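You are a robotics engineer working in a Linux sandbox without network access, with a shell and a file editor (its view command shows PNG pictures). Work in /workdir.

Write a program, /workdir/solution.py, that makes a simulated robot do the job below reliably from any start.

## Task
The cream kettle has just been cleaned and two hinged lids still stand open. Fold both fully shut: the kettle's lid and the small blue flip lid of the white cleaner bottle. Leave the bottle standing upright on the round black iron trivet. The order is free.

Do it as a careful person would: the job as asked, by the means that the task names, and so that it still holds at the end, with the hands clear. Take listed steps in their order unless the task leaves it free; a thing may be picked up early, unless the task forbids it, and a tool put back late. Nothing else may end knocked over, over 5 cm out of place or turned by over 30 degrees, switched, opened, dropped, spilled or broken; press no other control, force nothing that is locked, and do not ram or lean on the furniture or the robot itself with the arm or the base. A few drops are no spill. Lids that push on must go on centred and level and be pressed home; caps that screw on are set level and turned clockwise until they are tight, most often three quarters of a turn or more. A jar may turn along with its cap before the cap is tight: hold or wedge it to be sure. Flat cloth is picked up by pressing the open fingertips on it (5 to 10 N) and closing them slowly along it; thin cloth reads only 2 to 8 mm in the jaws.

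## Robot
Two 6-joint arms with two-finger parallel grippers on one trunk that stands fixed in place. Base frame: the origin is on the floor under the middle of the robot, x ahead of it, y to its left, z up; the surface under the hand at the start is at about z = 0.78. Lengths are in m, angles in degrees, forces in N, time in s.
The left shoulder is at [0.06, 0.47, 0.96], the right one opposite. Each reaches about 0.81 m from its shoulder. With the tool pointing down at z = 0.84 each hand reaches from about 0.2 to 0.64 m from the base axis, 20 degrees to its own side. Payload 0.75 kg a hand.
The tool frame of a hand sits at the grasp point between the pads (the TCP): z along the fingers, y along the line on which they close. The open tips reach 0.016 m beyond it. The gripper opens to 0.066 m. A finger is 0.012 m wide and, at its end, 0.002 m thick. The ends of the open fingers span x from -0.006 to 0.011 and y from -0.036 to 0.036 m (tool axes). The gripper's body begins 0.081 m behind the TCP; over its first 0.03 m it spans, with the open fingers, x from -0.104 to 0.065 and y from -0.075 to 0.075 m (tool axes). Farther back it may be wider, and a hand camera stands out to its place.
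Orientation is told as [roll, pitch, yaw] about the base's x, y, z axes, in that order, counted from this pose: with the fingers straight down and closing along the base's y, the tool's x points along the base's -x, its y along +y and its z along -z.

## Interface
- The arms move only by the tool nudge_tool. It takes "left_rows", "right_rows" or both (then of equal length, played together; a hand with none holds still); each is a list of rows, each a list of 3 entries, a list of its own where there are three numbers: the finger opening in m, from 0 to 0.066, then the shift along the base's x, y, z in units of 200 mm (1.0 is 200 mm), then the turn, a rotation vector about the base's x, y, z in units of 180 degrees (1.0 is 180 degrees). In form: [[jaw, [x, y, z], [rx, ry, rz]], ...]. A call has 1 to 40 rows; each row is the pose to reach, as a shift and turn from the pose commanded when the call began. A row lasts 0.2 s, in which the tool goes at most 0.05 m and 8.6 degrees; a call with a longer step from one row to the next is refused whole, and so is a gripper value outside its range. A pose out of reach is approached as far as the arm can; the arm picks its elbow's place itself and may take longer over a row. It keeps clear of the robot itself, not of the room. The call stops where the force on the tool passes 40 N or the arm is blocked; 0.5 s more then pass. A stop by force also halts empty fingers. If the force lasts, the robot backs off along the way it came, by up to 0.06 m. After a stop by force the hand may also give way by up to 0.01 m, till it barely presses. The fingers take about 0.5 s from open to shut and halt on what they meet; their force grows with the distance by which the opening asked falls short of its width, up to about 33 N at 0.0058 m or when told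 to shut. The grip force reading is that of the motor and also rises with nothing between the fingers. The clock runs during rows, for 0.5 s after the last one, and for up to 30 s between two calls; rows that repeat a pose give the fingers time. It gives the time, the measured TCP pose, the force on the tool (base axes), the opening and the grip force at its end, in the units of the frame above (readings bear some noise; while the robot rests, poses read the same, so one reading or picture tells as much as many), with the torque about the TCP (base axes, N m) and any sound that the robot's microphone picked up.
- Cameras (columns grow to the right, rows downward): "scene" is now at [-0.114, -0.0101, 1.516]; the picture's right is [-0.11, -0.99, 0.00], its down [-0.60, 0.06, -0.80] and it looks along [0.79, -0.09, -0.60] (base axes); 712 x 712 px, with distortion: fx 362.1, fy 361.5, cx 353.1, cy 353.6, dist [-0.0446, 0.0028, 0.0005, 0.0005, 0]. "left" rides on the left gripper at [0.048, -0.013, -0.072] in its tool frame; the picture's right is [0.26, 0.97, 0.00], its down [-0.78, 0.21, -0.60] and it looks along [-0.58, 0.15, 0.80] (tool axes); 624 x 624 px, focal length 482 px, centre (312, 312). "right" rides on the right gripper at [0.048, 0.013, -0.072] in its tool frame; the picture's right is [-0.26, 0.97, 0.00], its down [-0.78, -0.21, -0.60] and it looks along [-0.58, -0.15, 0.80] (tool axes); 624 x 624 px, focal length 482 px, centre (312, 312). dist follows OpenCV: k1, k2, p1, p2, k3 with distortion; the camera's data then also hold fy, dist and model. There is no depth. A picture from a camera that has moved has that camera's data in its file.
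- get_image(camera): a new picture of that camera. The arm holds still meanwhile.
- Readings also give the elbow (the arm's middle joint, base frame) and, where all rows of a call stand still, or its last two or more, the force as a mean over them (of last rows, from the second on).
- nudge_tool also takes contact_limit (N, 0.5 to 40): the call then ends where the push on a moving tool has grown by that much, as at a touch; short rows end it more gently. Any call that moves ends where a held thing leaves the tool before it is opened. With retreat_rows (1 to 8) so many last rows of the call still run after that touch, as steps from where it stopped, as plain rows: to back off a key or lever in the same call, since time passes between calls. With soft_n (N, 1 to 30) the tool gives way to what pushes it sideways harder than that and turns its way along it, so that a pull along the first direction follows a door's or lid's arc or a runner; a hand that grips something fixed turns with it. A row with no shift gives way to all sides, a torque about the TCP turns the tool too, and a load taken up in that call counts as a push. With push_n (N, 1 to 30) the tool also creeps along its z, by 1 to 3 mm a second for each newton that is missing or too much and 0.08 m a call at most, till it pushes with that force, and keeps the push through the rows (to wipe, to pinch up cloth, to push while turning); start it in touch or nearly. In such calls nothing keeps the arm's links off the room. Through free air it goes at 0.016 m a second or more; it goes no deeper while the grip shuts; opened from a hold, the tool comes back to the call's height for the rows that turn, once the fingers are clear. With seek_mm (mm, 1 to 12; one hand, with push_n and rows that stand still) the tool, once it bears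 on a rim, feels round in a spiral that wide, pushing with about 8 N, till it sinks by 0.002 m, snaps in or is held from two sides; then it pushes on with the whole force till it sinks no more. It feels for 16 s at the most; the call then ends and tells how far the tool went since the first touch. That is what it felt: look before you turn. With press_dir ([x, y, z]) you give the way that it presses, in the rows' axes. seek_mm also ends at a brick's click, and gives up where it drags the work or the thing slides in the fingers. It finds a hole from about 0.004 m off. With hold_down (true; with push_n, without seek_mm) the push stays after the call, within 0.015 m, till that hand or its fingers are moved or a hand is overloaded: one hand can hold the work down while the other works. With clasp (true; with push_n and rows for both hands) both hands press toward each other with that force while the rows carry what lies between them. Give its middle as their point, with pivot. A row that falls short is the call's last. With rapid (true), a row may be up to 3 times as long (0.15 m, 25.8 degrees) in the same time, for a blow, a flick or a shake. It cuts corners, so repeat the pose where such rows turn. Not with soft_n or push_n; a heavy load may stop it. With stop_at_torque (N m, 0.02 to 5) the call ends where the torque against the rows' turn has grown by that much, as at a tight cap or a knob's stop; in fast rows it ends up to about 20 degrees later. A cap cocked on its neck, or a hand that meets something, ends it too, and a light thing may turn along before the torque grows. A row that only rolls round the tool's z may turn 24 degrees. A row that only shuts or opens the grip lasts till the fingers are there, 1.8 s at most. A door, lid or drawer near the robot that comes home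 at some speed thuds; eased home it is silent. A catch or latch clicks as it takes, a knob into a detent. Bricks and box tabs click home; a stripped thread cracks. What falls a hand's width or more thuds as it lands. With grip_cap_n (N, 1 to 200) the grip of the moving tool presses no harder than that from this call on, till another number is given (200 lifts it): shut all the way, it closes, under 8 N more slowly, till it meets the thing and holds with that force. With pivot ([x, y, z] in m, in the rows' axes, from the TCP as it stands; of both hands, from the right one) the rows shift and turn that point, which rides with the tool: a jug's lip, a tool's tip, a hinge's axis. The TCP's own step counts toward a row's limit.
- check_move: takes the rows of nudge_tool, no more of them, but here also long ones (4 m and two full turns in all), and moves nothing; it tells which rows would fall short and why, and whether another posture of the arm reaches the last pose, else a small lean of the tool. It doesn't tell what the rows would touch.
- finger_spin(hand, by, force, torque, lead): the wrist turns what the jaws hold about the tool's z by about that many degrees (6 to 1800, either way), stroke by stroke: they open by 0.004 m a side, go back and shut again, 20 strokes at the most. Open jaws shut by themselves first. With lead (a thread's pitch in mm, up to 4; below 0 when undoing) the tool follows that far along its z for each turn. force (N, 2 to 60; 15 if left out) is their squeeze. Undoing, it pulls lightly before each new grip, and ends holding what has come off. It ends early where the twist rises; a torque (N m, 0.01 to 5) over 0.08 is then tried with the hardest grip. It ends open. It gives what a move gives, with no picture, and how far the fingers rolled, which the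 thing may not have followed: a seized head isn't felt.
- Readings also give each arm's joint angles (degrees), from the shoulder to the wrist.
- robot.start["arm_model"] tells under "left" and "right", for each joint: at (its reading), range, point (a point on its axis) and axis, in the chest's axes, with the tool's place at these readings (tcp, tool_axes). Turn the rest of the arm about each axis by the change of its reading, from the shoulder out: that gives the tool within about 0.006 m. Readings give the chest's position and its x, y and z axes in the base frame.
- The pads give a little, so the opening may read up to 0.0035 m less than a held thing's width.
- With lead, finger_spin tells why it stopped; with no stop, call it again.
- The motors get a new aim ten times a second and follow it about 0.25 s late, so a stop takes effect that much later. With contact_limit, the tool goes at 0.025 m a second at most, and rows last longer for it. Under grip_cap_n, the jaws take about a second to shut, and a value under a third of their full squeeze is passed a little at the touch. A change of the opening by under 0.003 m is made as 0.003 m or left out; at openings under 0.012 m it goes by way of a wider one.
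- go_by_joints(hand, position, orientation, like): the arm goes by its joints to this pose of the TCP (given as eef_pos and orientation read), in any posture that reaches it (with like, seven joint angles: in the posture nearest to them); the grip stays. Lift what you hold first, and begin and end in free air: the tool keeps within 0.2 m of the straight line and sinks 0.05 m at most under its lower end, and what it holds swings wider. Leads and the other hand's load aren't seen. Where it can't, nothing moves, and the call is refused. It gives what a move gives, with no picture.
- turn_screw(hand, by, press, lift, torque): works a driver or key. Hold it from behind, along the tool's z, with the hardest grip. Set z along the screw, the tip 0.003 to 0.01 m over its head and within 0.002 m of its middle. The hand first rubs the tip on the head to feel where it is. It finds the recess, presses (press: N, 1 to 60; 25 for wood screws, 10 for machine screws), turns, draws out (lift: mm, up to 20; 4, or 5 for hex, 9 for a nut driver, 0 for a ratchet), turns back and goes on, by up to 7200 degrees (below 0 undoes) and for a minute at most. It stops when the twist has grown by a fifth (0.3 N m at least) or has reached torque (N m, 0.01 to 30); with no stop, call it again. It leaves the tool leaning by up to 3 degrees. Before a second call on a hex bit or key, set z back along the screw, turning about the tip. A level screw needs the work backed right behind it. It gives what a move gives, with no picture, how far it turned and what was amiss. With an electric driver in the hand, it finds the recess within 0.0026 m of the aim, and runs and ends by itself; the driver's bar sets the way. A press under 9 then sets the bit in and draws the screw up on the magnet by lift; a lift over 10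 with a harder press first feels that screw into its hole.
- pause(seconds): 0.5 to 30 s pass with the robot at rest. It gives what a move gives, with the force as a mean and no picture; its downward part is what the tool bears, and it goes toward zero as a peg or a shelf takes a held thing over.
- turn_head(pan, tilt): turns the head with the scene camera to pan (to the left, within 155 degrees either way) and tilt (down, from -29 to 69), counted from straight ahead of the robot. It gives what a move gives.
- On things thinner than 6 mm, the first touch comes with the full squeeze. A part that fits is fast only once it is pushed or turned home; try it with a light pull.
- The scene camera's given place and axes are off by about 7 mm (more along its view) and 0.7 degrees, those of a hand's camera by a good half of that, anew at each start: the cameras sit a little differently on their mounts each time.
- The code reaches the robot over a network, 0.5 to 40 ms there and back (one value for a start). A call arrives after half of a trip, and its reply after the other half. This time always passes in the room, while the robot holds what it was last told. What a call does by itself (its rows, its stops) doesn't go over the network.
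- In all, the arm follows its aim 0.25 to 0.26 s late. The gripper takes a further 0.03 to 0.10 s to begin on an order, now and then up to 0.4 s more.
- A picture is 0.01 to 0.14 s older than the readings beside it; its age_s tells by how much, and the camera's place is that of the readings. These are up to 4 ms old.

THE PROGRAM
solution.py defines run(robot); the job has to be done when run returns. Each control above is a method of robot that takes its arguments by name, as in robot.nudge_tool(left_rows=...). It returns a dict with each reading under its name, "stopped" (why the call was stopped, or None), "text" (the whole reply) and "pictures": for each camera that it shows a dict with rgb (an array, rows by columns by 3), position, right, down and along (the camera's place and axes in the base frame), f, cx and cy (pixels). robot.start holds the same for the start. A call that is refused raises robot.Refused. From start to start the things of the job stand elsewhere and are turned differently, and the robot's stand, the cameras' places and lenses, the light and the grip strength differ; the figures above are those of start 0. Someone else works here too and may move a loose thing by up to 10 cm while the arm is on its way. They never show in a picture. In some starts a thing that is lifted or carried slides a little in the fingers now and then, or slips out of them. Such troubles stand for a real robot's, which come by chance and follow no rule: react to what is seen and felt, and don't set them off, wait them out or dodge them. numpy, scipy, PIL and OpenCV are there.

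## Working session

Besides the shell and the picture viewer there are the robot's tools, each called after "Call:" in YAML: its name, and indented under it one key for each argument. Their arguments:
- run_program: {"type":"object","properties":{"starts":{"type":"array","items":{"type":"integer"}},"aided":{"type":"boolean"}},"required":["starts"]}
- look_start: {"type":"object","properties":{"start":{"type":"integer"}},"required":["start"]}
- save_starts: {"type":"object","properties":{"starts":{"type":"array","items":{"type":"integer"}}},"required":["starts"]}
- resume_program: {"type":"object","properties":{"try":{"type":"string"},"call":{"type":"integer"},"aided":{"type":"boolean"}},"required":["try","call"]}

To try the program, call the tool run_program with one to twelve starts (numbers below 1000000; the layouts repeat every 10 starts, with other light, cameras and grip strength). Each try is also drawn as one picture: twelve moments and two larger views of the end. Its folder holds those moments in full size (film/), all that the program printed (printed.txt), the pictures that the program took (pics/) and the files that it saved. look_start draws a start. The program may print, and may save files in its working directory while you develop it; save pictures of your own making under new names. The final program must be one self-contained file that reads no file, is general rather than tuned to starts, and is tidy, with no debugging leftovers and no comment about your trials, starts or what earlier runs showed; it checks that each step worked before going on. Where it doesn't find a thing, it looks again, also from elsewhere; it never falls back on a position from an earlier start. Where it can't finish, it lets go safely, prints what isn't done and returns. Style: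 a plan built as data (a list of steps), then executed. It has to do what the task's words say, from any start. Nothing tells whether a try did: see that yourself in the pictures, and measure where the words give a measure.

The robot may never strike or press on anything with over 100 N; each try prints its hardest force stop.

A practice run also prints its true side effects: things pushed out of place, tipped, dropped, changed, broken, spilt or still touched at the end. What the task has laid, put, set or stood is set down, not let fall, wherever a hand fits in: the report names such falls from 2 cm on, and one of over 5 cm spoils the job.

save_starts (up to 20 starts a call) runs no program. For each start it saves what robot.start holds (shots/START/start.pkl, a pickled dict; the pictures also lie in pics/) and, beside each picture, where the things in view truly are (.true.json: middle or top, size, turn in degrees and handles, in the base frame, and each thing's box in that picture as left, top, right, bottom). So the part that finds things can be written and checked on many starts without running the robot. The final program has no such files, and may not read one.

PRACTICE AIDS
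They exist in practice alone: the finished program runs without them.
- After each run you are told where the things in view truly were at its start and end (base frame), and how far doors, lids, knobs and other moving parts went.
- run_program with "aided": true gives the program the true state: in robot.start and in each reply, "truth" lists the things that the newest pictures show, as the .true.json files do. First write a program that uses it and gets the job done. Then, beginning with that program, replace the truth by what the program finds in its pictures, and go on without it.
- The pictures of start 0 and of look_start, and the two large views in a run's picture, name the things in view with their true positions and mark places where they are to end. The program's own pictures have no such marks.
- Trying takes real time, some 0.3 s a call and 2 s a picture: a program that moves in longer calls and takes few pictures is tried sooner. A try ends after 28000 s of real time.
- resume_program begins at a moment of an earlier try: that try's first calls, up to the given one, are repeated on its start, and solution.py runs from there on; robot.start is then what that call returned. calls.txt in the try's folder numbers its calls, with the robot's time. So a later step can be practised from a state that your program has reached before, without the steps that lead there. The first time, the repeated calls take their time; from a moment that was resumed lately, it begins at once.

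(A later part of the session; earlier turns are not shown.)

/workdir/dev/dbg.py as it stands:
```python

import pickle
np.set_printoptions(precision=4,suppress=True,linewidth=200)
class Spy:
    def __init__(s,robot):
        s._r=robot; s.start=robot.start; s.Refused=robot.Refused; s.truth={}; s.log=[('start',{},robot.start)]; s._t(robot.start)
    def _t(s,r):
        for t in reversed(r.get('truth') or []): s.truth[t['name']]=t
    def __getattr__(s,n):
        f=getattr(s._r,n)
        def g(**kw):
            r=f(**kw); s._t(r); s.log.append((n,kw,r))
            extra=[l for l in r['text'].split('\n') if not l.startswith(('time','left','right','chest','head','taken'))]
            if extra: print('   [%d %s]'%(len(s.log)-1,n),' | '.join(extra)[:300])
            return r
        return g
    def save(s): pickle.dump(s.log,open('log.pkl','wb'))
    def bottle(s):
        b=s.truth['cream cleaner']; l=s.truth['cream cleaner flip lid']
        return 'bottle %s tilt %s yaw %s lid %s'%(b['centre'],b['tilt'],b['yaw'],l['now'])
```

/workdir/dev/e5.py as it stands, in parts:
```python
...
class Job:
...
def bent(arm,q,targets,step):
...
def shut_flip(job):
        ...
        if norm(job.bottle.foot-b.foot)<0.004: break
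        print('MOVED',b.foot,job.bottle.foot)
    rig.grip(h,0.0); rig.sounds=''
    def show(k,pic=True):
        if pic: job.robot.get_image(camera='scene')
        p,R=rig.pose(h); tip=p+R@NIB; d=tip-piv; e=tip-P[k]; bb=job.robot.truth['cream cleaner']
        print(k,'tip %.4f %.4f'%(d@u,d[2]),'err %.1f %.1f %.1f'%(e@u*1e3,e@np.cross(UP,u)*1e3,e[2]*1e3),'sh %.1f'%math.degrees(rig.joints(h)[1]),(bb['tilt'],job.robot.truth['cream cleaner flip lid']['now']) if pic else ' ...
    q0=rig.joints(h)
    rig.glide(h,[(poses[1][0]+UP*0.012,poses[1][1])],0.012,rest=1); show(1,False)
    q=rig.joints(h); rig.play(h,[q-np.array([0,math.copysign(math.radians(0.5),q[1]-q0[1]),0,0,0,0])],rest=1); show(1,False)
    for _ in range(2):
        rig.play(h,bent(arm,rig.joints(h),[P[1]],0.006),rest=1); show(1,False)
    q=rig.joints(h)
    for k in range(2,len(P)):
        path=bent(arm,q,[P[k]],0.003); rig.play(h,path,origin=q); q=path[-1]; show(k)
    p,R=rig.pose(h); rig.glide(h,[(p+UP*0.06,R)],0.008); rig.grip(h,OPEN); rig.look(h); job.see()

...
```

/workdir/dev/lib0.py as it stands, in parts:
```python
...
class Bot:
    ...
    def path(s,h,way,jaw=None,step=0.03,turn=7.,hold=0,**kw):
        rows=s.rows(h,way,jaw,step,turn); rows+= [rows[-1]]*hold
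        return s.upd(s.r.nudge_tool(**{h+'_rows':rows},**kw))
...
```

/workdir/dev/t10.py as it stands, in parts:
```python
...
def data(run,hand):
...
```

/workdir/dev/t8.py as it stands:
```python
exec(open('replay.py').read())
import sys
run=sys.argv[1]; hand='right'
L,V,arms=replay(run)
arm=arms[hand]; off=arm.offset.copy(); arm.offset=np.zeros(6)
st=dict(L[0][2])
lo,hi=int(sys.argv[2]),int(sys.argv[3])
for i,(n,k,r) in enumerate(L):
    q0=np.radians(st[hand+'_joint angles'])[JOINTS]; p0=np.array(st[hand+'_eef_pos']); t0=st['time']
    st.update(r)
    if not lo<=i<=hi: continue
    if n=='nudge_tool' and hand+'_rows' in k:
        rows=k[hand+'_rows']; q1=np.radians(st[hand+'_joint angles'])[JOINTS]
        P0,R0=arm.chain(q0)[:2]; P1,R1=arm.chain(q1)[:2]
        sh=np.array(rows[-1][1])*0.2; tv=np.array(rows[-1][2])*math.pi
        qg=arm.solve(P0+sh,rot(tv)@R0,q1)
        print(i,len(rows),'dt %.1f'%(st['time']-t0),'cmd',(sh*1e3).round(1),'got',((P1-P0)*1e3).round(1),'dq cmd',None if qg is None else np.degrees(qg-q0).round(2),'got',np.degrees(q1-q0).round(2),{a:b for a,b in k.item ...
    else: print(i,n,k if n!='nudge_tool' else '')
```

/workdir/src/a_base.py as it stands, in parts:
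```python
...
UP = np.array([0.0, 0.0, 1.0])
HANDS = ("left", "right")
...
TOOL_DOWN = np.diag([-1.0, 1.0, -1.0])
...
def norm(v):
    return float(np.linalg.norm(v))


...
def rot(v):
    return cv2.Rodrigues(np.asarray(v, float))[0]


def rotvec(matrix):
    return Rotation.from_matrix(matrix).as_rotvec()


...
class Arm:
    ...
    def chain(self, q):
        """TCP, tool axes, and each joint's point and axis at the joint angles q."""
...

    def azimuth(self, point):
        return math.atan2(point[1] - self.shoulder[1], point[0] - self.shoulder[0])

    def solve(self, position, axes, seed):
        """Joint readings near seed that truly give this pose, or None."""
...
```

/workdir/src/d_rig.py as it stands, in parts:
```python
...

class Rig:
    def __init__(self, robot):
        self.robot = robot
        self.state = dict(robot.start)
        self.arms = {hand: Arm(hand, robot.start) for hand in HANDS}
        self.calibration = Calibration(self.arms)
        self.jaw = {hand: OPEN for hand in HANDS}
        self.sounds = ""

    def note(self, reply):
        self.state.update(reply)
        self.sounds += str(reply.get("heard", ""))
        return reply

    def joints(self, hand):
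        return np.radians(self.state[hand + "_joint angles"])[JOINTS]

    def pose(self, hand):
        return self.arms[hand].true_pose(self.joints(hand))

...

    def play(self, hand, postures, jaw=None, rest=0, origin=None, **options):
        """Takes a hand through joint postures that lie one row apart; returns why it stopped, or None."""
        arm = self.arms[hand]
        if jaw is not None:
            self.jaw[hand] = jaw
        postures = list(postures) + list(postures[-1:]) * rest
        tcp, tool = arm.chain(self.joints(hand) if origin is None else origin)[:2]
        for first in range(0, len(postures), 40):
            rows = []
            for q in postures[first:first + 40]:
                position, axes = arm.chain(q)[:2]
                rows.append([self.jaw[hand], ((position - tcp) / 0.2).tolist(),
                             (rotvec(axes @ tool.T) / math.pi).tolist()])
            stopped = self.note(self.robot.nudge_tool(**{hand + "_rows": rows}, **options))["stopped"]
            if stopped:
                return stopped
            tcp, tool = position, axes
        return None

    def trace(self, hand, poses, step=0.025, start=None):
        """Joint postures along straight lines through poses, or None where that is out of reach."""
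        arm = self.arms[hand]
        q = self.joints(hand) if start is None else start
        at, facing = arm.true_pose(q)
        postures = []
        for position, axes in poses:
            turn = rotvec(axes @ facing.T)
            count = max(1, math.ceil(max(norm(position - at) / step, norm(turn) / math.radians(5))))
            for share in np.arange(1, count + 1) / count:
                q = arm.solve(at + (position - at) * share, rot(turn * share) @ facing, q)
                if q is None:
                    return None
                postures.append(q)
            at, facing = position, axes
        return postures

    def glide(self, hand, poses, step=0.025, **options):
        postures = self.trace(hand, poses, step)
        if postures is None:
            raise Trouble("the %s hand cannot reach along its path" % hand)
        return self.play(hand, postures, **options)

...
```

Call:
run_program:
  starts: [5,8,4]
  aided: true

```text
start 5: the program crashed; ended at 50 s after 41 calls; force stops 0; side effects: none; picture: runs/007_start5/film.png
truly, at the start (base frame, m): kettle lid middle [0.471, 0.177, 1.036], turned to 82.0 degrees (shut 0.0, open 82.0); cream cleaner flip lid middle [0.488, -0.168, 1.002], turned to 120.0 degrees (shut 0.0, open 150.0); cream cleaner middle [0.475, -0.137, 0.883], turned -157.0 degrees; trivet top [0.47, 0.02, 0.798], turned -90.0 degrees; wooden spatula middle [0.33, 0.65, 0.786], turned -90.0 degrees; trivet middle [0.47, 0.02, 0.789], turned -90.0 degrees
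truly, at the end (base frame, m): kettle lid middle [0.471, 0.177, 1.036], turned to 82.0 degrees (shut 0.0, open 82.0); cream cleaner flip lid middle [0.49, -0.173, 0.994], turned to 150.0 degrees (shut 0.0, open 150.0); cream cleaner middle [0.475, -0.137, 0.883], turned -157.0 degrees; trivet top [0.47, 0.02, 0.798], turned -90.0 degrees; trivet middle [0.47, 0.02, 0.789], turned -90.0 degrees; hob power key middle [0.648, 0.025, 0.84], slid to -0.0 (shut 0.0, open 0.002); hob plus key middle [0.648, 0.057, 0.84], slid to -0.0 (shut 0.0, open 0.002); hob minus key middle [0.648, 0.088, 0.84], slid to -0.0 (shut 0.0, open 0.002); turner middle [0.33, -0.4, 0.79], turned -90.0 degrees; kettle middle [0.47, 0.198, 0.878], turned -90.0 degrees; kettle switch middle [0.373, 0.174, 0.802], turned to 0.0 degrees (shut 0.0, open 14.0); stone pestle middle [0.836, -0.086, 0.801], turned -134.0 degrees; steel spoon middle [0.826, 0.052, 0.887], turned 90.0 degrees; rolled poli middle [0.808, -0.339, 0.786]; large steel plate middle [0.808, -0.338, 0.787], turned -90.0 degrees; frying pan middle [0.758, 0.138, 0.873], turned -179.0 degrees
truly, parts that move: kettle lid turns from 0 (shut) to 82 (open) degrees: 82 at the start, 82 to 82 on the way, 82 at the end; cream cleaner flip lid turns from 0 (shut) to 150 (open) degrees: 120 at the start, 116.9 to 150 on the way, 150 at the end; hob power key slides from 0 (shut) to 2 (open) mm: -0 at the start, -0 to -0 on the way, -0 at the end; hob plus key slides from 0 (shut) to 2 (open) mm: -0 at the start, -0 to -0 on the way, -0 at the end; hob minus key slides from 0 (shut) to 2 (open) mm: -0 at the start, -0 to -0 on the way, -0 at the end; kettle switch turns from 0 (shut) to 14 (open) degrees: 0 at the start, 0 to 0 on the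 way, 0 at the end
stroke cost 3 slope 3 [ 28.  42.  25.  10. 111. -84.] [ 28.  35.  53.   9.  91. -88.] [ 35.  35.  50.   9.  90. -88.]
1 tip -0.0393 -0.0203 err -1.2 -0.1 -7.8 sh 36.7 
1 tip -0.0400 -0.0201 err -1.9 -0.5 -7.5 sh 36.6 
1 tip -0.0365 -0.0153 err 1.6 1.1 -2.8 sh 36.6 
1 tip -0.0374 -0.0113 err 0.7 0.5 1.2 sh 36.5 
2 tip -0.0350 0.0005 err -2.3 -1.2 -0.2 sh 36.5 (0, 120.0)
3 tip -0.0270 0.0174 err -1.2 -1.4 4.8 sh 36.4 (0, 120.0)
4 tip -0.0200 0.0307 err -2.4 -1.6 8.0 sh 36.3 (0, 120.0)
5 tip -0.0110 0.0408 err -2.5 -2.0 9.8 sh 36.3 (0, 116.9)
6 tip -0.0013 0.0424 err -1.6 -0.9 10.4 sh 36.3 (0, 116.9)
7 tip 0.0045 0.0412 err -4.1 -2.5 10.4 sh 36.4 (1, 120.1)
8 tip 0.0139 0.0383 err -2.4 -2.0 10.7 sh 36.4 (6, 137.5)
9 tip 0.0199 0.0287 err -2.1 -2.7 6.8 sh 36.5 (5, 150.0)
10 tip 0.0233 0.0214 err -1.2 -2.1 4.0 sh 36.5 (3, 150.0)
11 tip 0.0241 0.0195 err -1.6 -2.3 5.8 sh 36.5 (1, 150.0)
12 tip 0.0246 0.0095 err -1.4 -1.5 5.5 sh 36.5 (0, 150.0)
Traceback (most recent call last):
  File "solution.py", line 618, in run
    for step in (survey,shut_flip): step(job)
                                    ~~~~^^^^^
  File "solution.py", line 613, in shut_flip
    p,R=rig.pose(h); rig.glide(h,[(p+UP*0.06,R)],0.008); rig.grip(h,OPEN); rig.look(h); job.see()
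                     ~~~~~~~~~^^^^^^^^^^^^^^^^^^^^^^^^^
  File "solution.py", line 424, in glide
    raise Trouble("the %s hand cannot reach along its path" % hand)
<run_path>.Trouble: the right hand cannot reach along its path

start 8: the program ran to its end; ended at 51 s after 44 calls; force stops 0; side effects: none; picture: runs/007_start8/film.png
truly, at the start (base frame, m): kettle lid middle [0.521, 0.177, 1.036], turned to 82.0 degrees (shut 0.0, open 82.0); cream cleaner flip lid middle [0.468, -0.151, 1.002], turned to 120.0 degrees (shut 0.0, open 150.0); cream cleaner middle [0.5, -0.16, 0.883], turned 74.0 degrees; trivet top [0.52, 0.02, 0.798], turned -90.0 degrees; wooden spatula middle [0.38, 0.65, 0.786], turned -90.0 degrees
truly, at the end (base frame, m): kettle lid middle [0.521, 0.177, 1.036], turned to 82.0 degrees (shut 0.0, open 82.0); cream cleaner flip lid middle [0.5, -0.16, 0.99], turned to -0.0 degrees (shut 0.0, open 150.0); cream cleaner middle [0.5, -0.16, 0.883], turned 74.0 degrees; trivet top [0.52, 0.02, 0.798], turned -90.0 degrees; trivet middle [0.52, 0.02, 0.789], turned -90.0 degrees; turner middle [0.38, -0.4, 0.79], turned -90.0 degrees; hob minus key middle [0.698, 0.088, 0.84], slid to -0.0 (shut 0.0, open 0.002); kettle middle [0.52, 0.198, 0.878], turned -90.0 degrees; kettle switch middle [0.423, 0.174, 0.802], turned to 0.0 degrees (shut 0.0, open 14.0)
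truly, parts that move: kettle lid turns from 0 (shut) to 82 (open) degrees: 82 at the start, 82 to 82 on the way, 82 at the end; cream cleaner flip lid turns from 0 (shut) to 150 (open) degrees: 120 at the start, -0 to 120 on the way, -0 at the end; hob power key slides from 0 (shut) to 2 (open) mm: -0 at the start, -0 to -0 on the way, -0 at the end; hob plus key slides from 0 (shut) to 2 (open) mm: -0 at the start, -0 to -0 on the way, -0 at the end; kettle switch turns from 0 (shut) to 14 (open) degrees: 0 at the start, 0 to 0 on the way, 0 at the end; hob minus key slides from 0 (shut) to 2 (open) mm: -0 at the start, -0 to -0 on the way, -0 at the end
stroke cost 4 slope 3 [ 46.  29.  47. -11. 100.  57.] [ 46.  27.  65. -11.  84.  60.] [ 40.  27.  63. -11.  76.  60.]
1 tip -0.0379 -0.0150 err 0.3 0.2 -2.4 sh 29.5 
1 tip -0.0376 -0.0177 err 0.6 0.7 -5.2 sh 29.4 
1 tip -0.0384 -0.0164 err -0.1 -2.0 -3.9 sh 29.4 
1 tip -0.0374 -0.0096 err 0.8 -0.3 2.9 sh 29.4 
2 tip -0.0348 0.0020 err -2.0 0.9 1.3 sh 29.3 (0, 120.0)
3 tip -0.0273 0.0157 err -1.4 1.6 3.1 sh 29.2 (0, 116.6)
4 tip -0.0193 0.0259 err -1.6 1.2 3.2 sh 29.2 (0, 106.4)
5 tip -0.0106 0.0358 err -2.1 0.9 4.8 sh 29.1 (0, 92.6)
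6 tip -0.0029 0.0391 err -3.2 2.5 7.1 sh 29.1 (0, 88.8)
7 tip 0.0088 0.0401 err 0.3 2.0 9.2 sh 29.0 (0, 73.1)
8 tip 0.0163 0.0347 err 0.1 2.0 7.1 sh 29.0 (1, 49.8)
9 tip 0.0213 0.0283 err -0.7 1.8 6.4 sh 29.0 (0, 41.0)
10 tip 0.0239 0.0259 err -0.7 1.9 8.4 sh 29.0 (0, 35.6)
11 tip 0.0248 0.0217 err -1.0 1.7 8.0 sh 29.0 (0, 28.9)
   [40 nudge_tool] heard: click
12 tip 0.0252 0.0107 err -0.8 1.4 6.7 sh 29.0 (0, -0.0)

start 4: the program crashed; ended at 49 s after 41 calls; force stops 0; side effects: cream cleaner lid is still touched; picture: runs/007_start4/film.png
truly, at the start (base frame, m): kettle lid middle [0.521, 0.127, 1.036], turned to 82.0 degrees (shut 0.0, open 82.0); cream cleaner flip lid middle [0.394, -0.186, 1.002], turned to 120.0 degrees (shut 0.0, open 150.0); cream cleaner middle [0.366, -0.204, 0.883], turned -57.0 degrees; trivet top [0.52, -0.03, 0.798], turned -90.0 degrees; wooden spatula middle [0.38, 0.6, 0.786], turned -90.0 degrees
truly, at the end (base frame, m): kettle lid middle [0.521, 0.127, 1.036], turned to 82.0 degrees (shut 0.0, open 82.0); cream cleaner flip lid middle [0.366, -0.204, 0.99], turned to -0.0 degrees (shut 0.0, open 150.0); cream cleaner middle [0.366, -0.204, 0.883], turned -57.0 degrees; trivet top [0.52, -0.03, 0.798], turned -90.0 degrees; trivet middle [0.52, -0.03, 0.789], turned -90.0 degrees; turner middle [0.38, -0.45, 0.79], turned -90.0 degrees; kettle switch middle [0.423, 0.124, 0.802], turned to 0.0 degrees (shut 0.0, open 14.0); hob power key middle [0.698, -0.025, 0.84], slid to -0.0 (shut 0.0, open 0.002); kettle middle [0.52, 0.148, 0.878], turned -90.0 degrees; hob plus key middle [0.698, 0.007, 0.84], slid to -0.0 (shut 0.0, open 0.002); hob minus key middle [0.698, 0.038, 0.84], slid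 to -0.0 (shut 0.0, open 0.002); wooden spatula middle [0.38, 0.6, 0.786], turned -90.0 degrees
truly, parts that move: kettle lid turns from 0 (shut) to 82 (open) degrees: 82 at the start, 82 to 82 on the way, 82 at the end; cream cleaner flip lid turns from 0 (shut) to 150 (open) degrees: 120 at the start, -0 to 120 on the way, -0 at the end; hob power key slides from 0 (shut) to 2 (open) mm: -0 at the start, -0 to -0 on the way, -0 at the end; kettle switch turns from 0 (shut) to 14 (open) degrees: 0 at the start, 0 to 0 on the way, 0 at the end; hob plus key slides from 0 (shut) to 2 (open) mm: -0 at the start, -0 to -0 on the way, -0 at the end; hob minus key slides from 0 (shut) to 2 (open) mm: -0 at the start, -0 to -0 on the way, -0 at the end
stroke cost 9 slope 3 [  39.   34.   38.    0.  117. -159.] [  39.   31.   59.    0.  100. -159.] [  40.   31.   60.    0.  117. -159.]
1 tip -0.0387 -0.0161 err -0.7 0.8 -3.5 sh 32.8 
1 tip -0.0388 -0.0168 err -0.7 1.2 -4.3 sh 32.7 
1 tip -0.0361 -0.0147 err 2.0 0.7 -2.2 sh 32.7 
1 tip -0.0372 -0.0118 err 0.9 0.6 0.7 sh 32.7 
2 tip -0.0341 0.0006 err -1.3 -0.6 -0.1 sh 32.6 (0, 120.0)
3 tip -0.0280 0.0144 err -2.2 -0.7 1.9 sh 32.6 (0, 120.0)
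4 tip -0.0201 0.0258 err -2.6 -0.1 3.1 sh 32.6 (0, 112.5)
5 tip -0.0106 0.0401 err -2.2 -1.1 9.1 sh 32.6 (0, 99.1)
6 tip -0.0053 0.0416 err -5.6 -1.5 9.5 sh 32.6 (0, 96.2)
7 tip 0.0028 0.0425 err -5.8 -1.6 11.7 sh 32.5 (0, 85.2)
8 tip 0.0126 0.0389 err -3.7 -1.1 11.3 sh 32.4 (0, 59.1)
9 tip 0.0177 0.0326 err -4.3 -1.1 10.7 sh 32.4 (0, 51.6)
10 tip 0.0208 0.0278 err -3.7 -1.4 10.4 sh 32.4 (0, 42.2)
11 tip 0.0222 0.0235 err -3.6 -1.3 9.9 sh 32.4 (0, 34.7)
   [40 nudge_tool] heard: click
12 tip 0.0225 0.0141 err -3.5 -1.3 10.1 sh 32.3 (0, -0.0)
Traceback (most recent call last):
  File "solution.py", line 618, in run
    for step in (survey,shut_flip): step(job)
                                    ~~~~^^^^^
  File "solution.py", line 613, in shut_flip
    p,R=rig.pose(h); rig.glide(h,[(p+UP*0.06,R)],0.008); rig.grip(h,OPEN); rig.look(h); job.see()
                     ~~~~~~~~~^^^^^^^^^^^^^^^^^^^^^^^^^
  File "solution.py", line 424, in glide
    raise Trouble("the %s hand cannot reach along its path" % hand)
<run_path>.Trouble: the right hand cannot reach along its path
```

```bash
cd /workdir/dev; python t8.py 007_start4 12 41 | grep -v get_image | cut -c1-230; python t8.py 007_start5 12 41 | grep -v get_image| cut -c1-230
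```

```text
007_start4 errors [0. 0. 0. 0. 0. 0.] [0. 0. 0.] [-0.5 -0.3  0.6  1.4 -0.4  0.3] [-1.5  0.2 -3.8]
13 27 dt 6.8 cmd [ 125.7   35.4 -124. ] got [ 124.7   36.1 -124.6] dq cmd [  -8.4    34.7   -26.72   -0.15    9.39 -188.28] got [  -8.2   36.8  -30.1   -0.3   12.4 -188.2] {}
15 5 dt 2.4 cmd [0. 0. 0.] got [ 1.4 -0.2 -0.7] dq cmd [-0.   -0.01  0.02  0.   -0.01 -0.  ] got [-0.2  0.6 -0.9  0.2  0.5 -0.4] {}
16 7 dt 1.9 cmd [ -0.4   0.7 -63.9] got [  1.    0.6 -79.7] dq cmd [  0.19  -5.98  22.63  -0.27 -18.53  -0.02] got [  0.   -4.3  23.   -0.1 -18.9   0. ] {}
17 2 dt 0.9 cmd [ 0.2  0.1 -4.1] got [ 0.2 -0.3 -0.7] dq cmd [-0.    0.5   0.01 -0.   -0.   -0.  ] got [ 0.  -0.1  0.3 -0.1 -0.3  0. ] {}
18 2 dt 0.9 cmd [-1.2  0.6  4.3] got [-2.4 -0.9  2.1] dq cmd [ 0.16 -0.   -0.8   0.    0.95 -0.  ] got [ 0.1  0.  -0.3  0.   1.  -0.1] {}
19 2 dt 1.0 cmd [1.1 1.6 2.2] got [0.8 0.6 2.9] dq cmd [ 0.06  0.   -0.5   0.   -0.05  0.  ] got [ 0.   0.  -0.6  0.   0.3  0. ] {}
20 5 dt 1.5 cmd [-3.9 -1.8 12.3] got [-3.2 -0.6 12.3] dq cmd [ 0.14  0.   -2.2   0.    3.29  0.  ] got [ 0.2 -0.1 -2.1  0.   2.8  0. ] {}
22 5 dt 1.6 cmd [-5.6 -3.5 11.6] got [-5.  -2.9 13.6] dq cmd [ 0.11  0.   -1.97  0.    3.67  0.  ] got [ 0.2  0.  -2.4 -0.2  3.8  0. ] {}
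24 5 dt 1.6 cmd [-6.6 -4.1  9.9] got [-5.9 -4.5 11.1] dq cmd [ 0.13  0.03 -1.6   0.    3.61 -0.01] got [ 0.   0.  -1.8  0.1  3.7  0. ] {}
26 5 dt 1.6 cmd [-7.2 -4.5  7.9] got [-8.2 -3.9 14. ] dq cmd [ 0.15  0.02 -1.1  -0.    3.42 -0.01] got [ 0.3  0.  -2.3  0.   4.4  0.1] {}
28 3 dt 1.1 cmd [-6.9 -4.3  0.6] got [-4.4 -2.3  1.2] dq cmd [ 0.15  0.    0.44  0.    2.13 -0.  ] got [ 0.1  0.   0.1  0.1  1.4 -0.1] {}
30 3 dt 1.2 cmd [-6.5 -4.1 -1.6] got [-6.5 -3.9  0.6] dq cmd [ 0.14 -0.01  0.94  0.01  1.62 -0.  ] got [ 0.2 -0.1  0.6 -0.1  1.8  0.1] {}
32 3 dt 1.2 cmd [-6.  -3.8 -3.7] got [-7.3 -5.3 -4.2] dq cmd [ 0.13 -0.05  1.45  0.01  1.07 -0.  ] got [ 0.1 -0.1  1.8  0.   1.4  0. ] {}
34 3 dt 1.2 cmd [-4.4 -2.8 -6. ] got [-4.  -2.4 -6.6] dq cmd [ 0.1  -0.08  1.85  0.    0.13 -0.  ] got [ 0.1  0.   1.8  0.   0.  -0.1] {}
36 2 dt 1.0 cmd [-1.9 -1.3 -4.7] got [-2.5 -1.4 -5. ] dq cmd [ 0.04 -0.06  1.25  0.   -0.35  0.  ] got [ 0.   0.   1.3  0.2 -0.2  0. ] {}
38 2 dt 0.9 cmd [-0.9 -0.6 -3.9] got [-0.9 -0.8 -4.4] dq cmd [ 0.02 -0.05  0.94 -0.   -0.5  -0.  ] got [ 0.   0.   1.   0.  -0.5  0. ] {}
40 4 dt 1.4 cmd [-0.1 -0.2 -9.7] got [-0.2 -0.2 -9.4] dq cmd [-0.01 -0.1   2.04 -0.   -1.87 -0.  ] got [ 0.  -0.1  2.   0.  -1.8  0. ] {}
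007_start5 errors [0. 0. 0. 0. 0. 0.] [0. 0. 0.] [ 0.1  0.  -0.5  1.2  1.7  3. ] [ 1.4  3.4 -6.9]
13 15 dt 4.1 cmd [ 207.     1.4 -128.3] got [ 207.9    0.5 -130.5] dq cmd [ -19.94   41.81  -39.47    8.87    5.49 -110.71] got [ -20.2   43.4  -42.     9.4    7.2 -110.3] {}
15 5 dt 2.7 cmd [0. 0. 0.] got [-0.6  0.2  0.8] dq cmd [-0.   -0.02  0.03 -0.   -0.01 -0.01] got [ 0.   0.6 -1.3  0.2  0.9 -0.1] {}
16 7 dt 2.0 cmd [ -3.3  -2.3 -60.5] got [ -2.3  -3.3 -80.4] dq cmd [  0.22  -9.61  29.37  -1.62 -20.4   -3.55] got [  0.   -7.6  29.7  -1.4 -20.5  -3.5] {}
17 2 dt 0.9 cmd [ 0.1  0.1 -4.6] got [ 0.6 -0.4  0.3] dq cmd [-0.    0.49  0.01  0.   -0.   -0.  ] got [ 0.  -0.1  0.1 -0.2 -0.2  0. ] {}
18 3 dt 1.1 cmd [-1.2  1.6  7.6] got [-2.7  2.7  4.7] dq cmd [ 0.22 -0.01 -1.44 -0.    1.37 -0.  ] got [ 0.4  0.  -0.9  0.   1.1  0. ] {}
19 2 dt 1.0 cmd [ 1.5 -1.   2.8] got [ 0.9 -0.6  4. ] dq cmd [-0.18 -0.   -0.55 -0.    0.27 -0.  ] got [-0.1 -0.1 -0.6  0.   0.4  0. ] {}
20 5 dt 1.5 cmd [-1.4  4.6 12.1] got [ 0.6  2.9 11.9] dq cmd [ 0.52 -0.   -2.32 -0.    1.64 -0.  ] got [ 0.3  0.  -2.3 -0.1  1.4  0. ] {}
22 5 dt 1.6 cmd [-2.7  6.6 11.9] got [-3.   7.6 17. ] dq cmd [ 0.78 -0.03 -2.25  0.    1.47 -0.01] got [ 0.9 -0.1 -3.1  0.   2.   0.2] {}
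24 5 dt 1.6 cmd [-3.2  7.7 10.3] got [-2.6  6.6 13.5] dq cmd [ 0.91  0.04 -2.06  0.    1.08 -0.  ] got [ 0.7 -0.1 -2.4  0.2  1.3 -0.1] {}
26 5 dt 1.5 cmd [-3.5  8.5  8.4] got [-3.2  8.6 10.3] dq cmd [ 0.99  0.06 -1.71  0.01  0.66  0.01] got [ 1.1  0.  -2.  -0.3  0.7  0.1] {}
28 3 dt 1.2 cmd [-3.4  8.2  1.1] got [-4.7  8.6  1.6] dq cmd [ 0.94 -0.01 -0.16 -0.   -0.42 -0.  ] got [ 1.1  0.  -0.3 -0.1 -0.1  0.1] {}
30 3 dt 1.2 cmd [-3.2  7.7 -1.1] got [-0.8  5.8 -1.1] dq cmd [ 0.88 -0.03  0.3  -0.   -0.73 -0.  ] got [ 0.5  0.1  0.1  0.2 -0.8  0. ] {}
32 3 dt 1.2 cmd [-3.   7.1 -3.3] got [-4.   8.6 -3. ] dq cmd [ 0.81 -0.07  0.78 -0.   -1.04 -0.01] got [ 1.   0.   0.6  0.  -0.9 -0.1] {}
34 3 dt 1.4 cmd [-2.2  5.3 -5.7] got [-1.7  5.7 -9.6] dq cmd [ 0.59 -0.09  1.28 -0.01 -1.28 -0.01] got [ 0.6  0.1  1.7  0.  -1.7  0. ] {}
36 2 dt 0.9 cmd [-1.   2.3 -4.5] got [-1.8  3.  -7.3] dq cmd [ 0.26 -0.05  0.96 -0.   -0.87 -0.  ] got [ 0.4  0.   1.4 -0.1 -1.1  0. ] {}
38 2 dt 1.0 cmd [-0.5  1.1 -3.8] got [-0.1  0.8 -2. ] dq cmd [ 0.12 -0.02  0.77 -0.   -0.66 -0.  ] got [ 0.   0.   0.4  0.2 -0.4 -0.3] {}
40 4 dt 1.4 cmd [-0.1  0.2 -9.7] got [ -0.8   0.2 -10. ] dq cmd [ 0.02 -0.06  1.96 -0.01 -1.53 -0.01] got [ 0.1  0.   1.9 -0.1 -1.3  0.1] {}
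```

```bash
cd /workdir/dev; cat > e6.py <<'E'
def run(robot):
    robot=Spy(robot); rig=Rig(robot); h='right'; arm=rig.arms[h]
    try:
        qc=rig.joints(h)
        def to(q,rest=0):
            nonlocal qc
            n=max(1,math.ceil(np.abs(q-qc).max()/math.radians(3)))
            rig.play(h,[qc+(q-qc)*k/n for k in range(1,n+1)],origin=qc,rest=rest); qc=q
            return np.degrees(qc-rig.joints(h))
        to(np.radians([0,20,65,0,85,0]),3)
        for j,st,n in ((2,-0.5,12),(2,0.5,12),(1,-0.5,10),(1,0.5,10),(4,-1,6),(4,1,6),(0,0.4,6),(0,-0.4,6)):
            out=[]
            for k in range(n):
                d=np.zeros(6); d[j]=math.radians(st); out.append(to(qc+d))
            print('joint',j,st); print(np.array(out).T[[0,1,2,4]].round(1))
            rig.note(robot.pause(seconds=5)); print('after pause',np.degrees(qc-rig.joints(h)).round(1))
    finally:
        robot.save()
E
cat ../src/a_base.py ../src/b_sight.py ../src/d_rig.py dbg.py e6.py > ../solution.py
```

```text
(no output)
```

Call:
run_program:
  starts: [4]
  aided: true

```text
start 4: the program ran to its end; ended at 99 s after 77 calls; force stops 0; side effects: none; picture: runs/008_start4/film.png
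truly, at the start (base frame, m): kettle lid middle [0.521, 0.127, 1.036], turned to 82.0 degrees (shut 0.0, open 82.0); cream cleaner flip lid middle [0.394, -0.186, 1.002], turned to 120.0 degrees (shut 0.0, open 150.0); cream cleaner middle [0.366, -0.204, 0.883], turned -57.0 degrees; trivet top [0.52, -0.03, 0.798], turned -90.0 degrees; wooden spatula middle [0.38, 0.6, 0.786], turned -90.0 degrees
truly, at the end (base frame, m): kettle lid middle [0.521, 0.127, 1.036], turned to 82.0 degrees (shut 0.0, open 82.0); cream cleaner flip lid middle [0.394, -0.186, 1.002], turned to 120.0 degrees (shut 0.0, open 150.0); cream cleaner middle [0.366, -0.204, 0.883], turned -57.0 degrees; trivet top [0.52, -0.03, 0.798], turned -90.0 degrees; turner middle [0.38, -0.45, 0.79], turned -90.0 degrees; brass ghee bowl middle [0.71, -0.605, 0.802], turned -90.0 degrees; wooden spatula middle [0.38, 0.6, 0.786], turned -90.0 degrees; mixer jar lid middle [0.838, -0.592, 0.804], turned -90.0 degrees; rolled poli middle [0.858, -0.389, 0.786]; large steel plate middle [0.858, -0.388, 0.787], turned -90.0 degrees; mixer speed knob middle [0.912, -0.525, 0.84], turned to 0.0 degrees (shut 0.0, open 135.0)
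truly, parts that move: kettle lid turns from 0 (shut) to 82 (open) degrees: 82 at the start, 82 to 82 on the way, 82 at the end; cream cleaner flip lid turns from 0 (shut) to 150 (open) degrees: 120 at the start, 120 to 120 on the way, 120 at the end; mixer speed knob turns from 0 (shut) to 135 (open) degrees: 0 at the start, 0 to 0 on the way, 0 at the end
joint 2 -0.5
[[ 0.4  0.4  0.4  0.4  0.4  0.5  0.5  0.5  0.5  0.5  0.5  0.5]
 [ 0.7  0.5  0.5  0.5  0.5  0.5  0.4  0.4  0.4  0.4  0.4  0.4]
 [-0.6 -1.  -0.9 -0.9 -0.9 -0.8 -0.7 -0.7 -0.6 -0.8 -1.  -0.9]
 [-0.3 -0.2  0.   0.  -0.1 -0.2 -0.3 -0.3 -0.3 -0.3  0.  -0.1]]
after pause [ 0.5  0.3 -0.7 -0.8  0.   0.5]
joint 2 0.5
[[ 0.5  0.5  0.5  0.5  0.5  0.5  0.5  0.5  0.5  0.5  0.5  0.5]
 [ 0.3  0.3  0.3  0.3  0.3  0.3  0.2  0.2  0.2  0.2  0.2  0.2]
 [-0.5 -0.3 -0.1 -0.1  0.  -0.1 -0.1  0.2 -0.2 -0.2  0.3  0. ]
 [ 0.2  0.2  0.1  0.1  0.1  0.1  0.1  0.   0.   0.  -0.1 -0.1]]
after pause [ 0.5  0.2 -0.2 -0.8  0.   0.5]
joint 1 -0.5
[[ 0.5  0.5  0.5  0.5  0.5  0.5  0.5  0.5  0.5  0.5]
 [-0.3 -0.8 -1.3 -1.6 -1.8 -1.8 -1.8 -1.7 -1.6 -1.5]
 [-0.3 -0.3 -0.3 -0.3 -0.3 -0.3 -0.3 -0.3 -0.2 -0.3]
 [ 0.  -0.1 -0.1 -0.1 -0.3 -0.3 -0.3 -0.3 -0.3 -0.1]]
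after pause [ 0.5 -1.3 -0.4 -0.8  0.   0.5]
joint 1 0.5
[[ 0.5  0.5  0.5  0.5  0.5  0.5  0.5  0.5  0.5  0.5]
 [-0.8 -0.3  0.2  0.6  0.6  0.5  0.7  0.7  0.8  0.8]
 [-0.4 -0.4 -0.4 -0.4 -0.3 -0.3 -0.3 -0.3 -0.4 -0.4]
 [ 0.   0.  -0.1 -0.1 -0.2 -0.2  0.   0.   0.   0. ]]
after pause [ 0.5  0.7 -0.5 -0.8  0.   0.5]
joint 4 -1
[[ 0.5  0.5  0.5  0.5  0.5  0.5]
 [ 0.6  0.4  0.4  0.4  0.3  0.3]
 [-0.5 -0.5 -0.5 -0.5 -0.4 -0.4]
 [-0.2 -0.4 -0.3 -0.6 -0.9 -0.7]]
after pause [ 0.5  0.3 -0.4 -1.1 -0.2  0.5]
joint 4 1
[[ 0.5  0.5  0.6  0.6  0.6  0.6]
 [ 0.2  0.2  0.2  0.2  0.2  0.2]
 [-0.4 -0.4 -0.4 -0.4 -0.4 -0.4]
 [ 0.6  0.   0.   0.1  0.4  0.5]]
after pause [ 0.6  0.2 -0.5 -1.1  0.3  0.6]
joint 0 0.4
[[ 0.9  0.9  0.9  0.9  0.8  0.9]
 [ 0.2  0.2  0.2  0.2  0.2  0.2]
 [-0.5 -0.5 -0.5 -0.6 -0.6 -0.6]
 [ 0.3  0.3  0.3  0.3  0.3  0.3]]
after pause [ 0.8  0.1 -0.6 -1.1  0.2  0.7]
joint 0 -0.4
[[ 0.5  0.5  0.4  0.5  0.5  0.4]
 [ 0.1  0.1  0.1  0.1  0.1  0.1]
 [-0.6 -0.6 -0.6 -0.6 -0.5 -0.5]
 [ 0.2  0.2  0.2  0.1  0.1  0. ]]
after pause [ 0.5  0.1 -0.4 -1.1  0.   0.8]
```

```bash
cd /workdir/dev; cat > t11.py <<'E'
exec(open('t10.py').read().split("if __name__")[0])
runs=sorted(os.path.basename(os.path.dirname(p)) for p in glob.glob('/workdir/runs/*/log.pkl'))
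rows=[]
for run in runs:
  if run[:3] not in ('006','007','008'): continue
  for hand in HANDS:
    arm,(qs,Ps,Rs),D=data(run,hand)
    if len(D)<5: continue
    def lag(x):
        o=[]
        for i,q0,q1,t,Pc,Rc in D:
            qn=arm.solve(Ps+x[:3]+Pc,Rc@TOOL_DOWN,q1); o.append((qn if qn is not None else q1)-q1)
        return np.degrees(np.array(o))
    dq=np.degrees(np.array([d[2]-d[1] for d in D])); mv=np.abs(dq)>np.array([.3,.5,.5,.5,.5,.5]); sg=np.sign(dq)
    def res(x):
        l=lag(x*1e-3); r=(l-sg*np.array([.15,1,.3,.15,.25,.2])-np.array([0,-.7,-.3,0,-.2,0]))*mv*np.array([2,.3,1,1,1,1]); return r.ravel()
    x=np.zeros(3)
    for it in range(2):
        J=np.array([(res(x+e)-res(x-e))/2 for e in np.eye(3)]).T; x=x-np.linalg.lstsq(J,res(x),rcond=None)[0]
    l=lag(x*1e-3)
    print(run,hand,'P0',(Ps+x*1e-3).round(4),'off',x.round(1),' '.join('[%.2f %.2f]'%(np.median(l[mv[:,j]&(sg[:,j]<0),j]),np.median(l[mv[:,j]&(sg[:,j]>0),j])) for j in range(6)))
    for d,ll,m,s in zip(D,l,mv,sg):
        tcp,_,pts,_=arm.chain(d[2]); rows.append(np.r_[ll,m*s,norm((pts[4]-pts[1])[:2]),norm((pts[4]-pts[2])[:2])])
    if run=='007_start4':
        for d,ll in zip(D,l): print('   ',d[0],np.degrees(d[2]-d[1]).round(1),ll.round(1))
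R=np.array(rows)
for j in range(6):
    for s in (-1,1):
        m=R[:,6+j]==s; A=np.c_[np.ones(m.sum()),R[m,12]-0.4]; c=np.linalg.lstsq(A,R[m,j],rcond=None)[0]; print(j,s,m.sum(),c.round(2),'rms %.2f'%(R[m,j]-A@c).std())
E
python t11.py 2>&1 | grep -v -i -e warn -e 'ret =' -e return
```

```text
006_start2 left P0 [0.2999 0.4698 1.1631] off [-0.8 -0.3  1.9] [-0.11 0.06] [-1.65 -0.30] [-0.65 0.39] [-0.36 0.04] [-0.64 0.24] [-0.06 0.40]
006_start2 right P0 [ 0.2677 -0.2335  1.1677] off [-0.9 -2.1  4.1] [-0.09 0.24] [-1.24 -0.19] [-0.63 0.34] [0.18 -0.30] [-0.60 0.25] [-0.41 0.30]
006_start4 left P0 [0.2999 0.4695 1.1617] off [-0.8 -0.4  2.9] [-0.14 0.13] [-1.44 -0.14] [-1.10 0.28] [-0.19 -0.01] [-0.87 0.53] [0.02 0.29]
006_start4 right P0 [ 0.3052 -0.1782  1.1694] off [-1.4 -0.3  6.9] [0.42 0.08] [-2.44 -0.00] [-0.84 0.05] [-0.06 -0.31] [-0.59 -0.13] [-0.17 0.12]
006_start5 left P0 [0.2516 0.6582 1.1596] off [-3.5  1.2  3. ] [-0.09 0.20] [-2.37 -0.64] [0.01 0.08] [-0.73 -0.02] [0.73 -0.26] [-0.04 -0.13]
006_start5 right P0 [ 0.272  -0.1067  1.1699] off [ 1.  -3.   7.2] [0.19 0.14] [-1.95 0.07] [-0.83 -0.24] [-0.57 -0.45] [-0.69 -0.07] [-0.09 0.06]
006_start6 left P0 [0.3002 0.4693 1.187 ] off [-0.4 -1.   2.9] [-0.05 0.20] [-1.50 -0.16] [-0.74 -0.07] [0.18 0.23] [-0.77 0.59] [0.06 0.19]
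006_start6 right P0 [ 0.286  -0.2096  1.1898] off [-1.8 -2.   4. ] [-0.19 0.03] [-1.37 0.16] [-0.72 0.32] [-0.33 -0.28] [-0.19 0.47] [-0.01 0.12]
006_start7 left P0 [0.2987 0.4697 1.1632] off [-1.7 -0.7  2.7] [-0.12 0.17] [-1.97 -0.27] [-0.69 0.23] [0.02 0.24] [-0.66 0.43] [-0.22 -0.14]
006_start7 right P0 [ 0.2769 -0.2211  1.167 ] off [-1.4 -1.8  3.2] [-0.21 0.06] [-0.89 0.07] [-0.66 0.35] [-0.31 -0.18] [-0.25 0.44] [-0.11 0.09]
006_start8 left P0 [0.2555 0.6532 1.1588] off [-2.1  0.2  2.4] [-0.24 0.16] [-1.98 -0.55] [0.05 0.19] [-0.09 0.08] [0.29 -0.28] [-0.30 -0.07]
006_start8 right P0 [ 0.2593 -0.1278  1.1686] off [-2.9 -4.   5.6] [-0.19 0.05] [-2.38 -0.22] [-0.50 0.32] [-0.38 -0.06] [-0.34 0.57] [-0.16 0.30]
007_start4 right P0 [ 0.3061 -0.1784  1.1682] off [-0.5 -0.5  5.7] [0.18 0.02] [-1.37 0.12] [-0.89 0.01] [0.77 -0.25] [-0.61 -0.06] [-0.26 -0.08]
    2 [-45.2 -31.   27.6   0.7   2.6 -50.2] [ 0.2 -0.7  0.  -0.2  0.4 -0. ]
    5 [ 30.9  12.9 -11.3  -0.4  -1.4   0.6] [ 0.4  0.8 -1.4 -0.5  0.1  0.1]
    7 [  3.    8.8  -0.6  -2.  -51.6 159.1] [-0.   0.1 -0.5  0.8 -0.7 -0.2]
    9 [ 11.3 -13.   25.    0.1 -32.4   0.5] [-0.3 -1.4  0.   2.  -1.  -1.7]
    11 [  -2.    12.6  -33.7    2.2   77.4 -130.1] [ 0.2  0.5 -1.4 -0.3  0.6 -0.3]
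    13 [  -8.2   36.8  -30.1   -0.3   12.4 -188.2] [-0.3 -0.2 -0.8  0.4 -0.3 -0.3]
    15 [-0.2  0.6 -0.9  0.2  0.5 -0.4] [-0.1 -0.8  0.1  0.2 -0.8  0.1]
    16 [  0.   -4.3  23.   -0.1 -18.9   0. ] [ 0.1 -2.7  0.1  0.  -0.6 -0. ]
    17 [ 0.  -0.1  0.3 -0.1 -0.3  0. ] [ 0.1 -2.1 -0.1  0.1 -0.3 -0. ]
    18 [ 0.1  0.  -0.3  0.   1.  -0.1] [ 0.2 -2.1 -0.7  0.1 -0.4  0.1]
    19 [ 0.   0.  -0.6  0.   0.3  0. ] [ 0.2 -2.  -0.7  0.1 -0.7  0.1]
    20 [ 0.2 -0.1 -2.1  0.   2.8  0. ] [ 0.2 -1.8 -1.1  0.1 -0.1  0.1]
    22 [ 0.2  0.  -2.4 -0.2  3.8  0. ] [ 0.1 -1.6 -1.   0.3  0.   0.1]
    24 [ 0.   0.  -1.8  0.1  3.7  0. ] [ 0.2 -1.4 -1.2  0.3  0.1  0.1]
    26 [ 0.3  0.  -2.3  0.   4.4  0.1] [ 0.1 -1.2 -0.3  0.3 -0.7  0. ]
    28 [ 0.1  0.   0.1  0.1  1.4 -0.1] [ 0.1 -1.2 -0.1  0.2  0.1  0.1]
    30 [ 0.2 -0.1  0.6 -0.1  1.8  0.1] [ 0.1 -1.1  0.3  0.3 -0.1  0. ]
    32 [ 0.1 -0.1  1.8  0.   1.4  0. ] [ 0.1 -1.1 -0.1  0.3 -0.4  0. ]
    34 [ 0.1  0.   1.8  0.   0.  -0.1] [ 0.1 -1.2  0.   0.3 -0.2  0.1]
    36 [ 0.   0.   1.3  0.2 -0.2  0. ] [ 0.1 -1.3 -0.   0.1 -0.4  0.1]
    38 [ 0.   0.   1.   0.  -0.5  0. ] [ 0.2 -1.3 -0.1  0.1 -0.4  0.1]
    40 [ 0.  -0.1  2.   0.  -1.8  0. ] [ 0.1 -1.4  0.1  0.1 -0.5  0.1]
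007_start5 right P0 [ 0.2708 -0.1062  1.1706] off [-0.2 -2.5  7.9] [0.08 0.22] [-1.46 0.13] [-0.70 -0.08] [-0.60 -0.44] [-0.77 -0.36] [-0.14 -0.27]
007_start8 right P0 [ 0.2599 -0.1273  1.1679] off [-2.3 -3.5  4.9] [-0.20 -0.21] [-1.73 -0.00] [-0.42 0.36] [-0.34 -0.43] [-0.29 0.15] [-0.07 0.19]
008_start4 right P0 [ 0.3055 -0.1816  1.1659] off [-1.1 -3.7  3.4] [-0.21 0.24] [-2.15 0.16] [-0.71 0.03] [nan -0.24] [-0.54 0.05] [-0.27 nan]
0 -1 92 [-0.12 -0.8 ] rms 0.21
0 1 97 [0.15 0.04] rms 0.24
1 -1 90 [-2.16 -5.16] rms 0.34
1 1 108 [-0.12 -2.02] rms 0.35
2 -1 115 [-0.64  0.34] rms 0.47
2 1 108 [ 0.14 -0.69] rms 0.36
3 -1 50 [-0.06  0.75] rms 0.55
3 1 47 [0.01 1.24] rms 0.46
4 -1 129 [-0.44  0.33] rms 0.53
4 1 98 [ 0.16 -1.27] rms 0.40
5 -1 77 [-0.18 -0.11] rms 0.40
5 1 62 [0.06 1.22] rms 0.35
```

```bash
cd /workdir; python - <<'E'
p='src/a_base.py'; s=open(p).read()
s=s.replace('''    def azimuth(self, point):''','''    def lead(self, q, way):
        """How far the command must lie beyond joints that move the given ways (-1, 0, 1): sag and friction."""
        points = self.chain(q)[2]
        lever = norm((points[4] - points[1])[:2])
        return np.radians(np.array([0, -2.85 * lever, -0.25, 0, -0.15, 0])
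                          + np.array([0.15, 0.35 + 1.55 * lever, 0.38, 0.1, 0.3, 0.15]) * way)

    def azimuth(self, point):''')
open(p,'w').write(s)
p='src/d_rig.py'; s=open(p).read()
a=s.index('    def play('); b=s.index('    def trace(')
s=s[:a]+'''    def play(self, hand, postures, jaw=None, rest=0, origin=None, **options):
        """Takes a hand through joint postures that lie one row apart; returns why it stopped, or None."""
        arm, q = self.arms[hand], self.joints(hand) if origin is None else origin
        if jaw is not None:
            self.jaw[hand] = jaw
        poses = [arm.chain(q + arm.lead(q, self.way[hand]))[:2]]
        way = np.where(np.abs(np.array(postures) - q).max(0) > NOTICED, self.way[hand], 0)
        for posture in postures:
            moved = np.abs(posture - q) > NOTICED
            way, q = np.where(moved, np.sign(posture - q), way), np.where(moved, posture, q)
            (at, facing), (position, axes) = poses[-1], arm.chain(posture + arm.lead(posture, way))[:2]
            turn = rotvec(axes @ facing.T)
            count = max(1, math.ceil(max(norm(position - at) / 0.047, norm(turn) / math.radians(8.3))))
            poses += [(at + (position - at) * k / count, rot(turn * k / count) @ facing) for k in range(1, count + 1)]
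        poses += poses[-1:] * rest
        self.way[hand] = way
        for first in range(0, len(poses) - 1, 40):
            at, facing = poses[first]
            rows = [[self.jaw[hand], ((position - at) / 0.2).tolist(), (rotvec(axes @ facing.T) / math.pi).tolist()]
                    for position, axes in poses[first + 1:first + 41]]
            stopped = self.note(self.robot.nudge_tool(**{hand + "_rows": rows}, **options))["stopped"]
            if stopped:
                self.way[hand] = np.zeros(6)
                return stopped
        return None

'''+s[b:]
s=s.replace('''        self.sounds = ""
''','''        self.way = {hand: np.zeros(6) for hand in HANDS}     # how each joint moved last
        self.sounds = ""
''')
s=s.replace('''

class Rig:''','''
NOTICED = np.radians([0.04, 0.2, 0.08, 0.08, 0.08, 0.08])    # smaller moves of a joint are not worth its friction


class Rig:''')
open(p,'w').write(s)
p='dev/e5.py'; s=open(p).read()
s=s.replace("    q=rig.joints(h); rig.play(h,[q-np.array([0,math.copysign(math.radians(0.5),q[1]-q0[1]),0,0,0,0])],rest=1); show(1,False)\n","")
s=s.replace("poses[1][0]+UP*0.012","poses[1][0]+UP*0.002")
s=s.replace("p,R=rig.pose(h); rig.glide(h,[(p+UP*0.06,R)],0.008); rig.grip","rig.play(h,bent(arm,rig.joints(h),[P[-1]+UP*0.06],0.008)); rig.grip")
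open(p,'w').write(s)
E
cd dev; cat ../src/a_base.py ../src/b_sight.py ../src/d_rig.py dbg.py e5.py > ../solution.py
```

```text
(no output)
```

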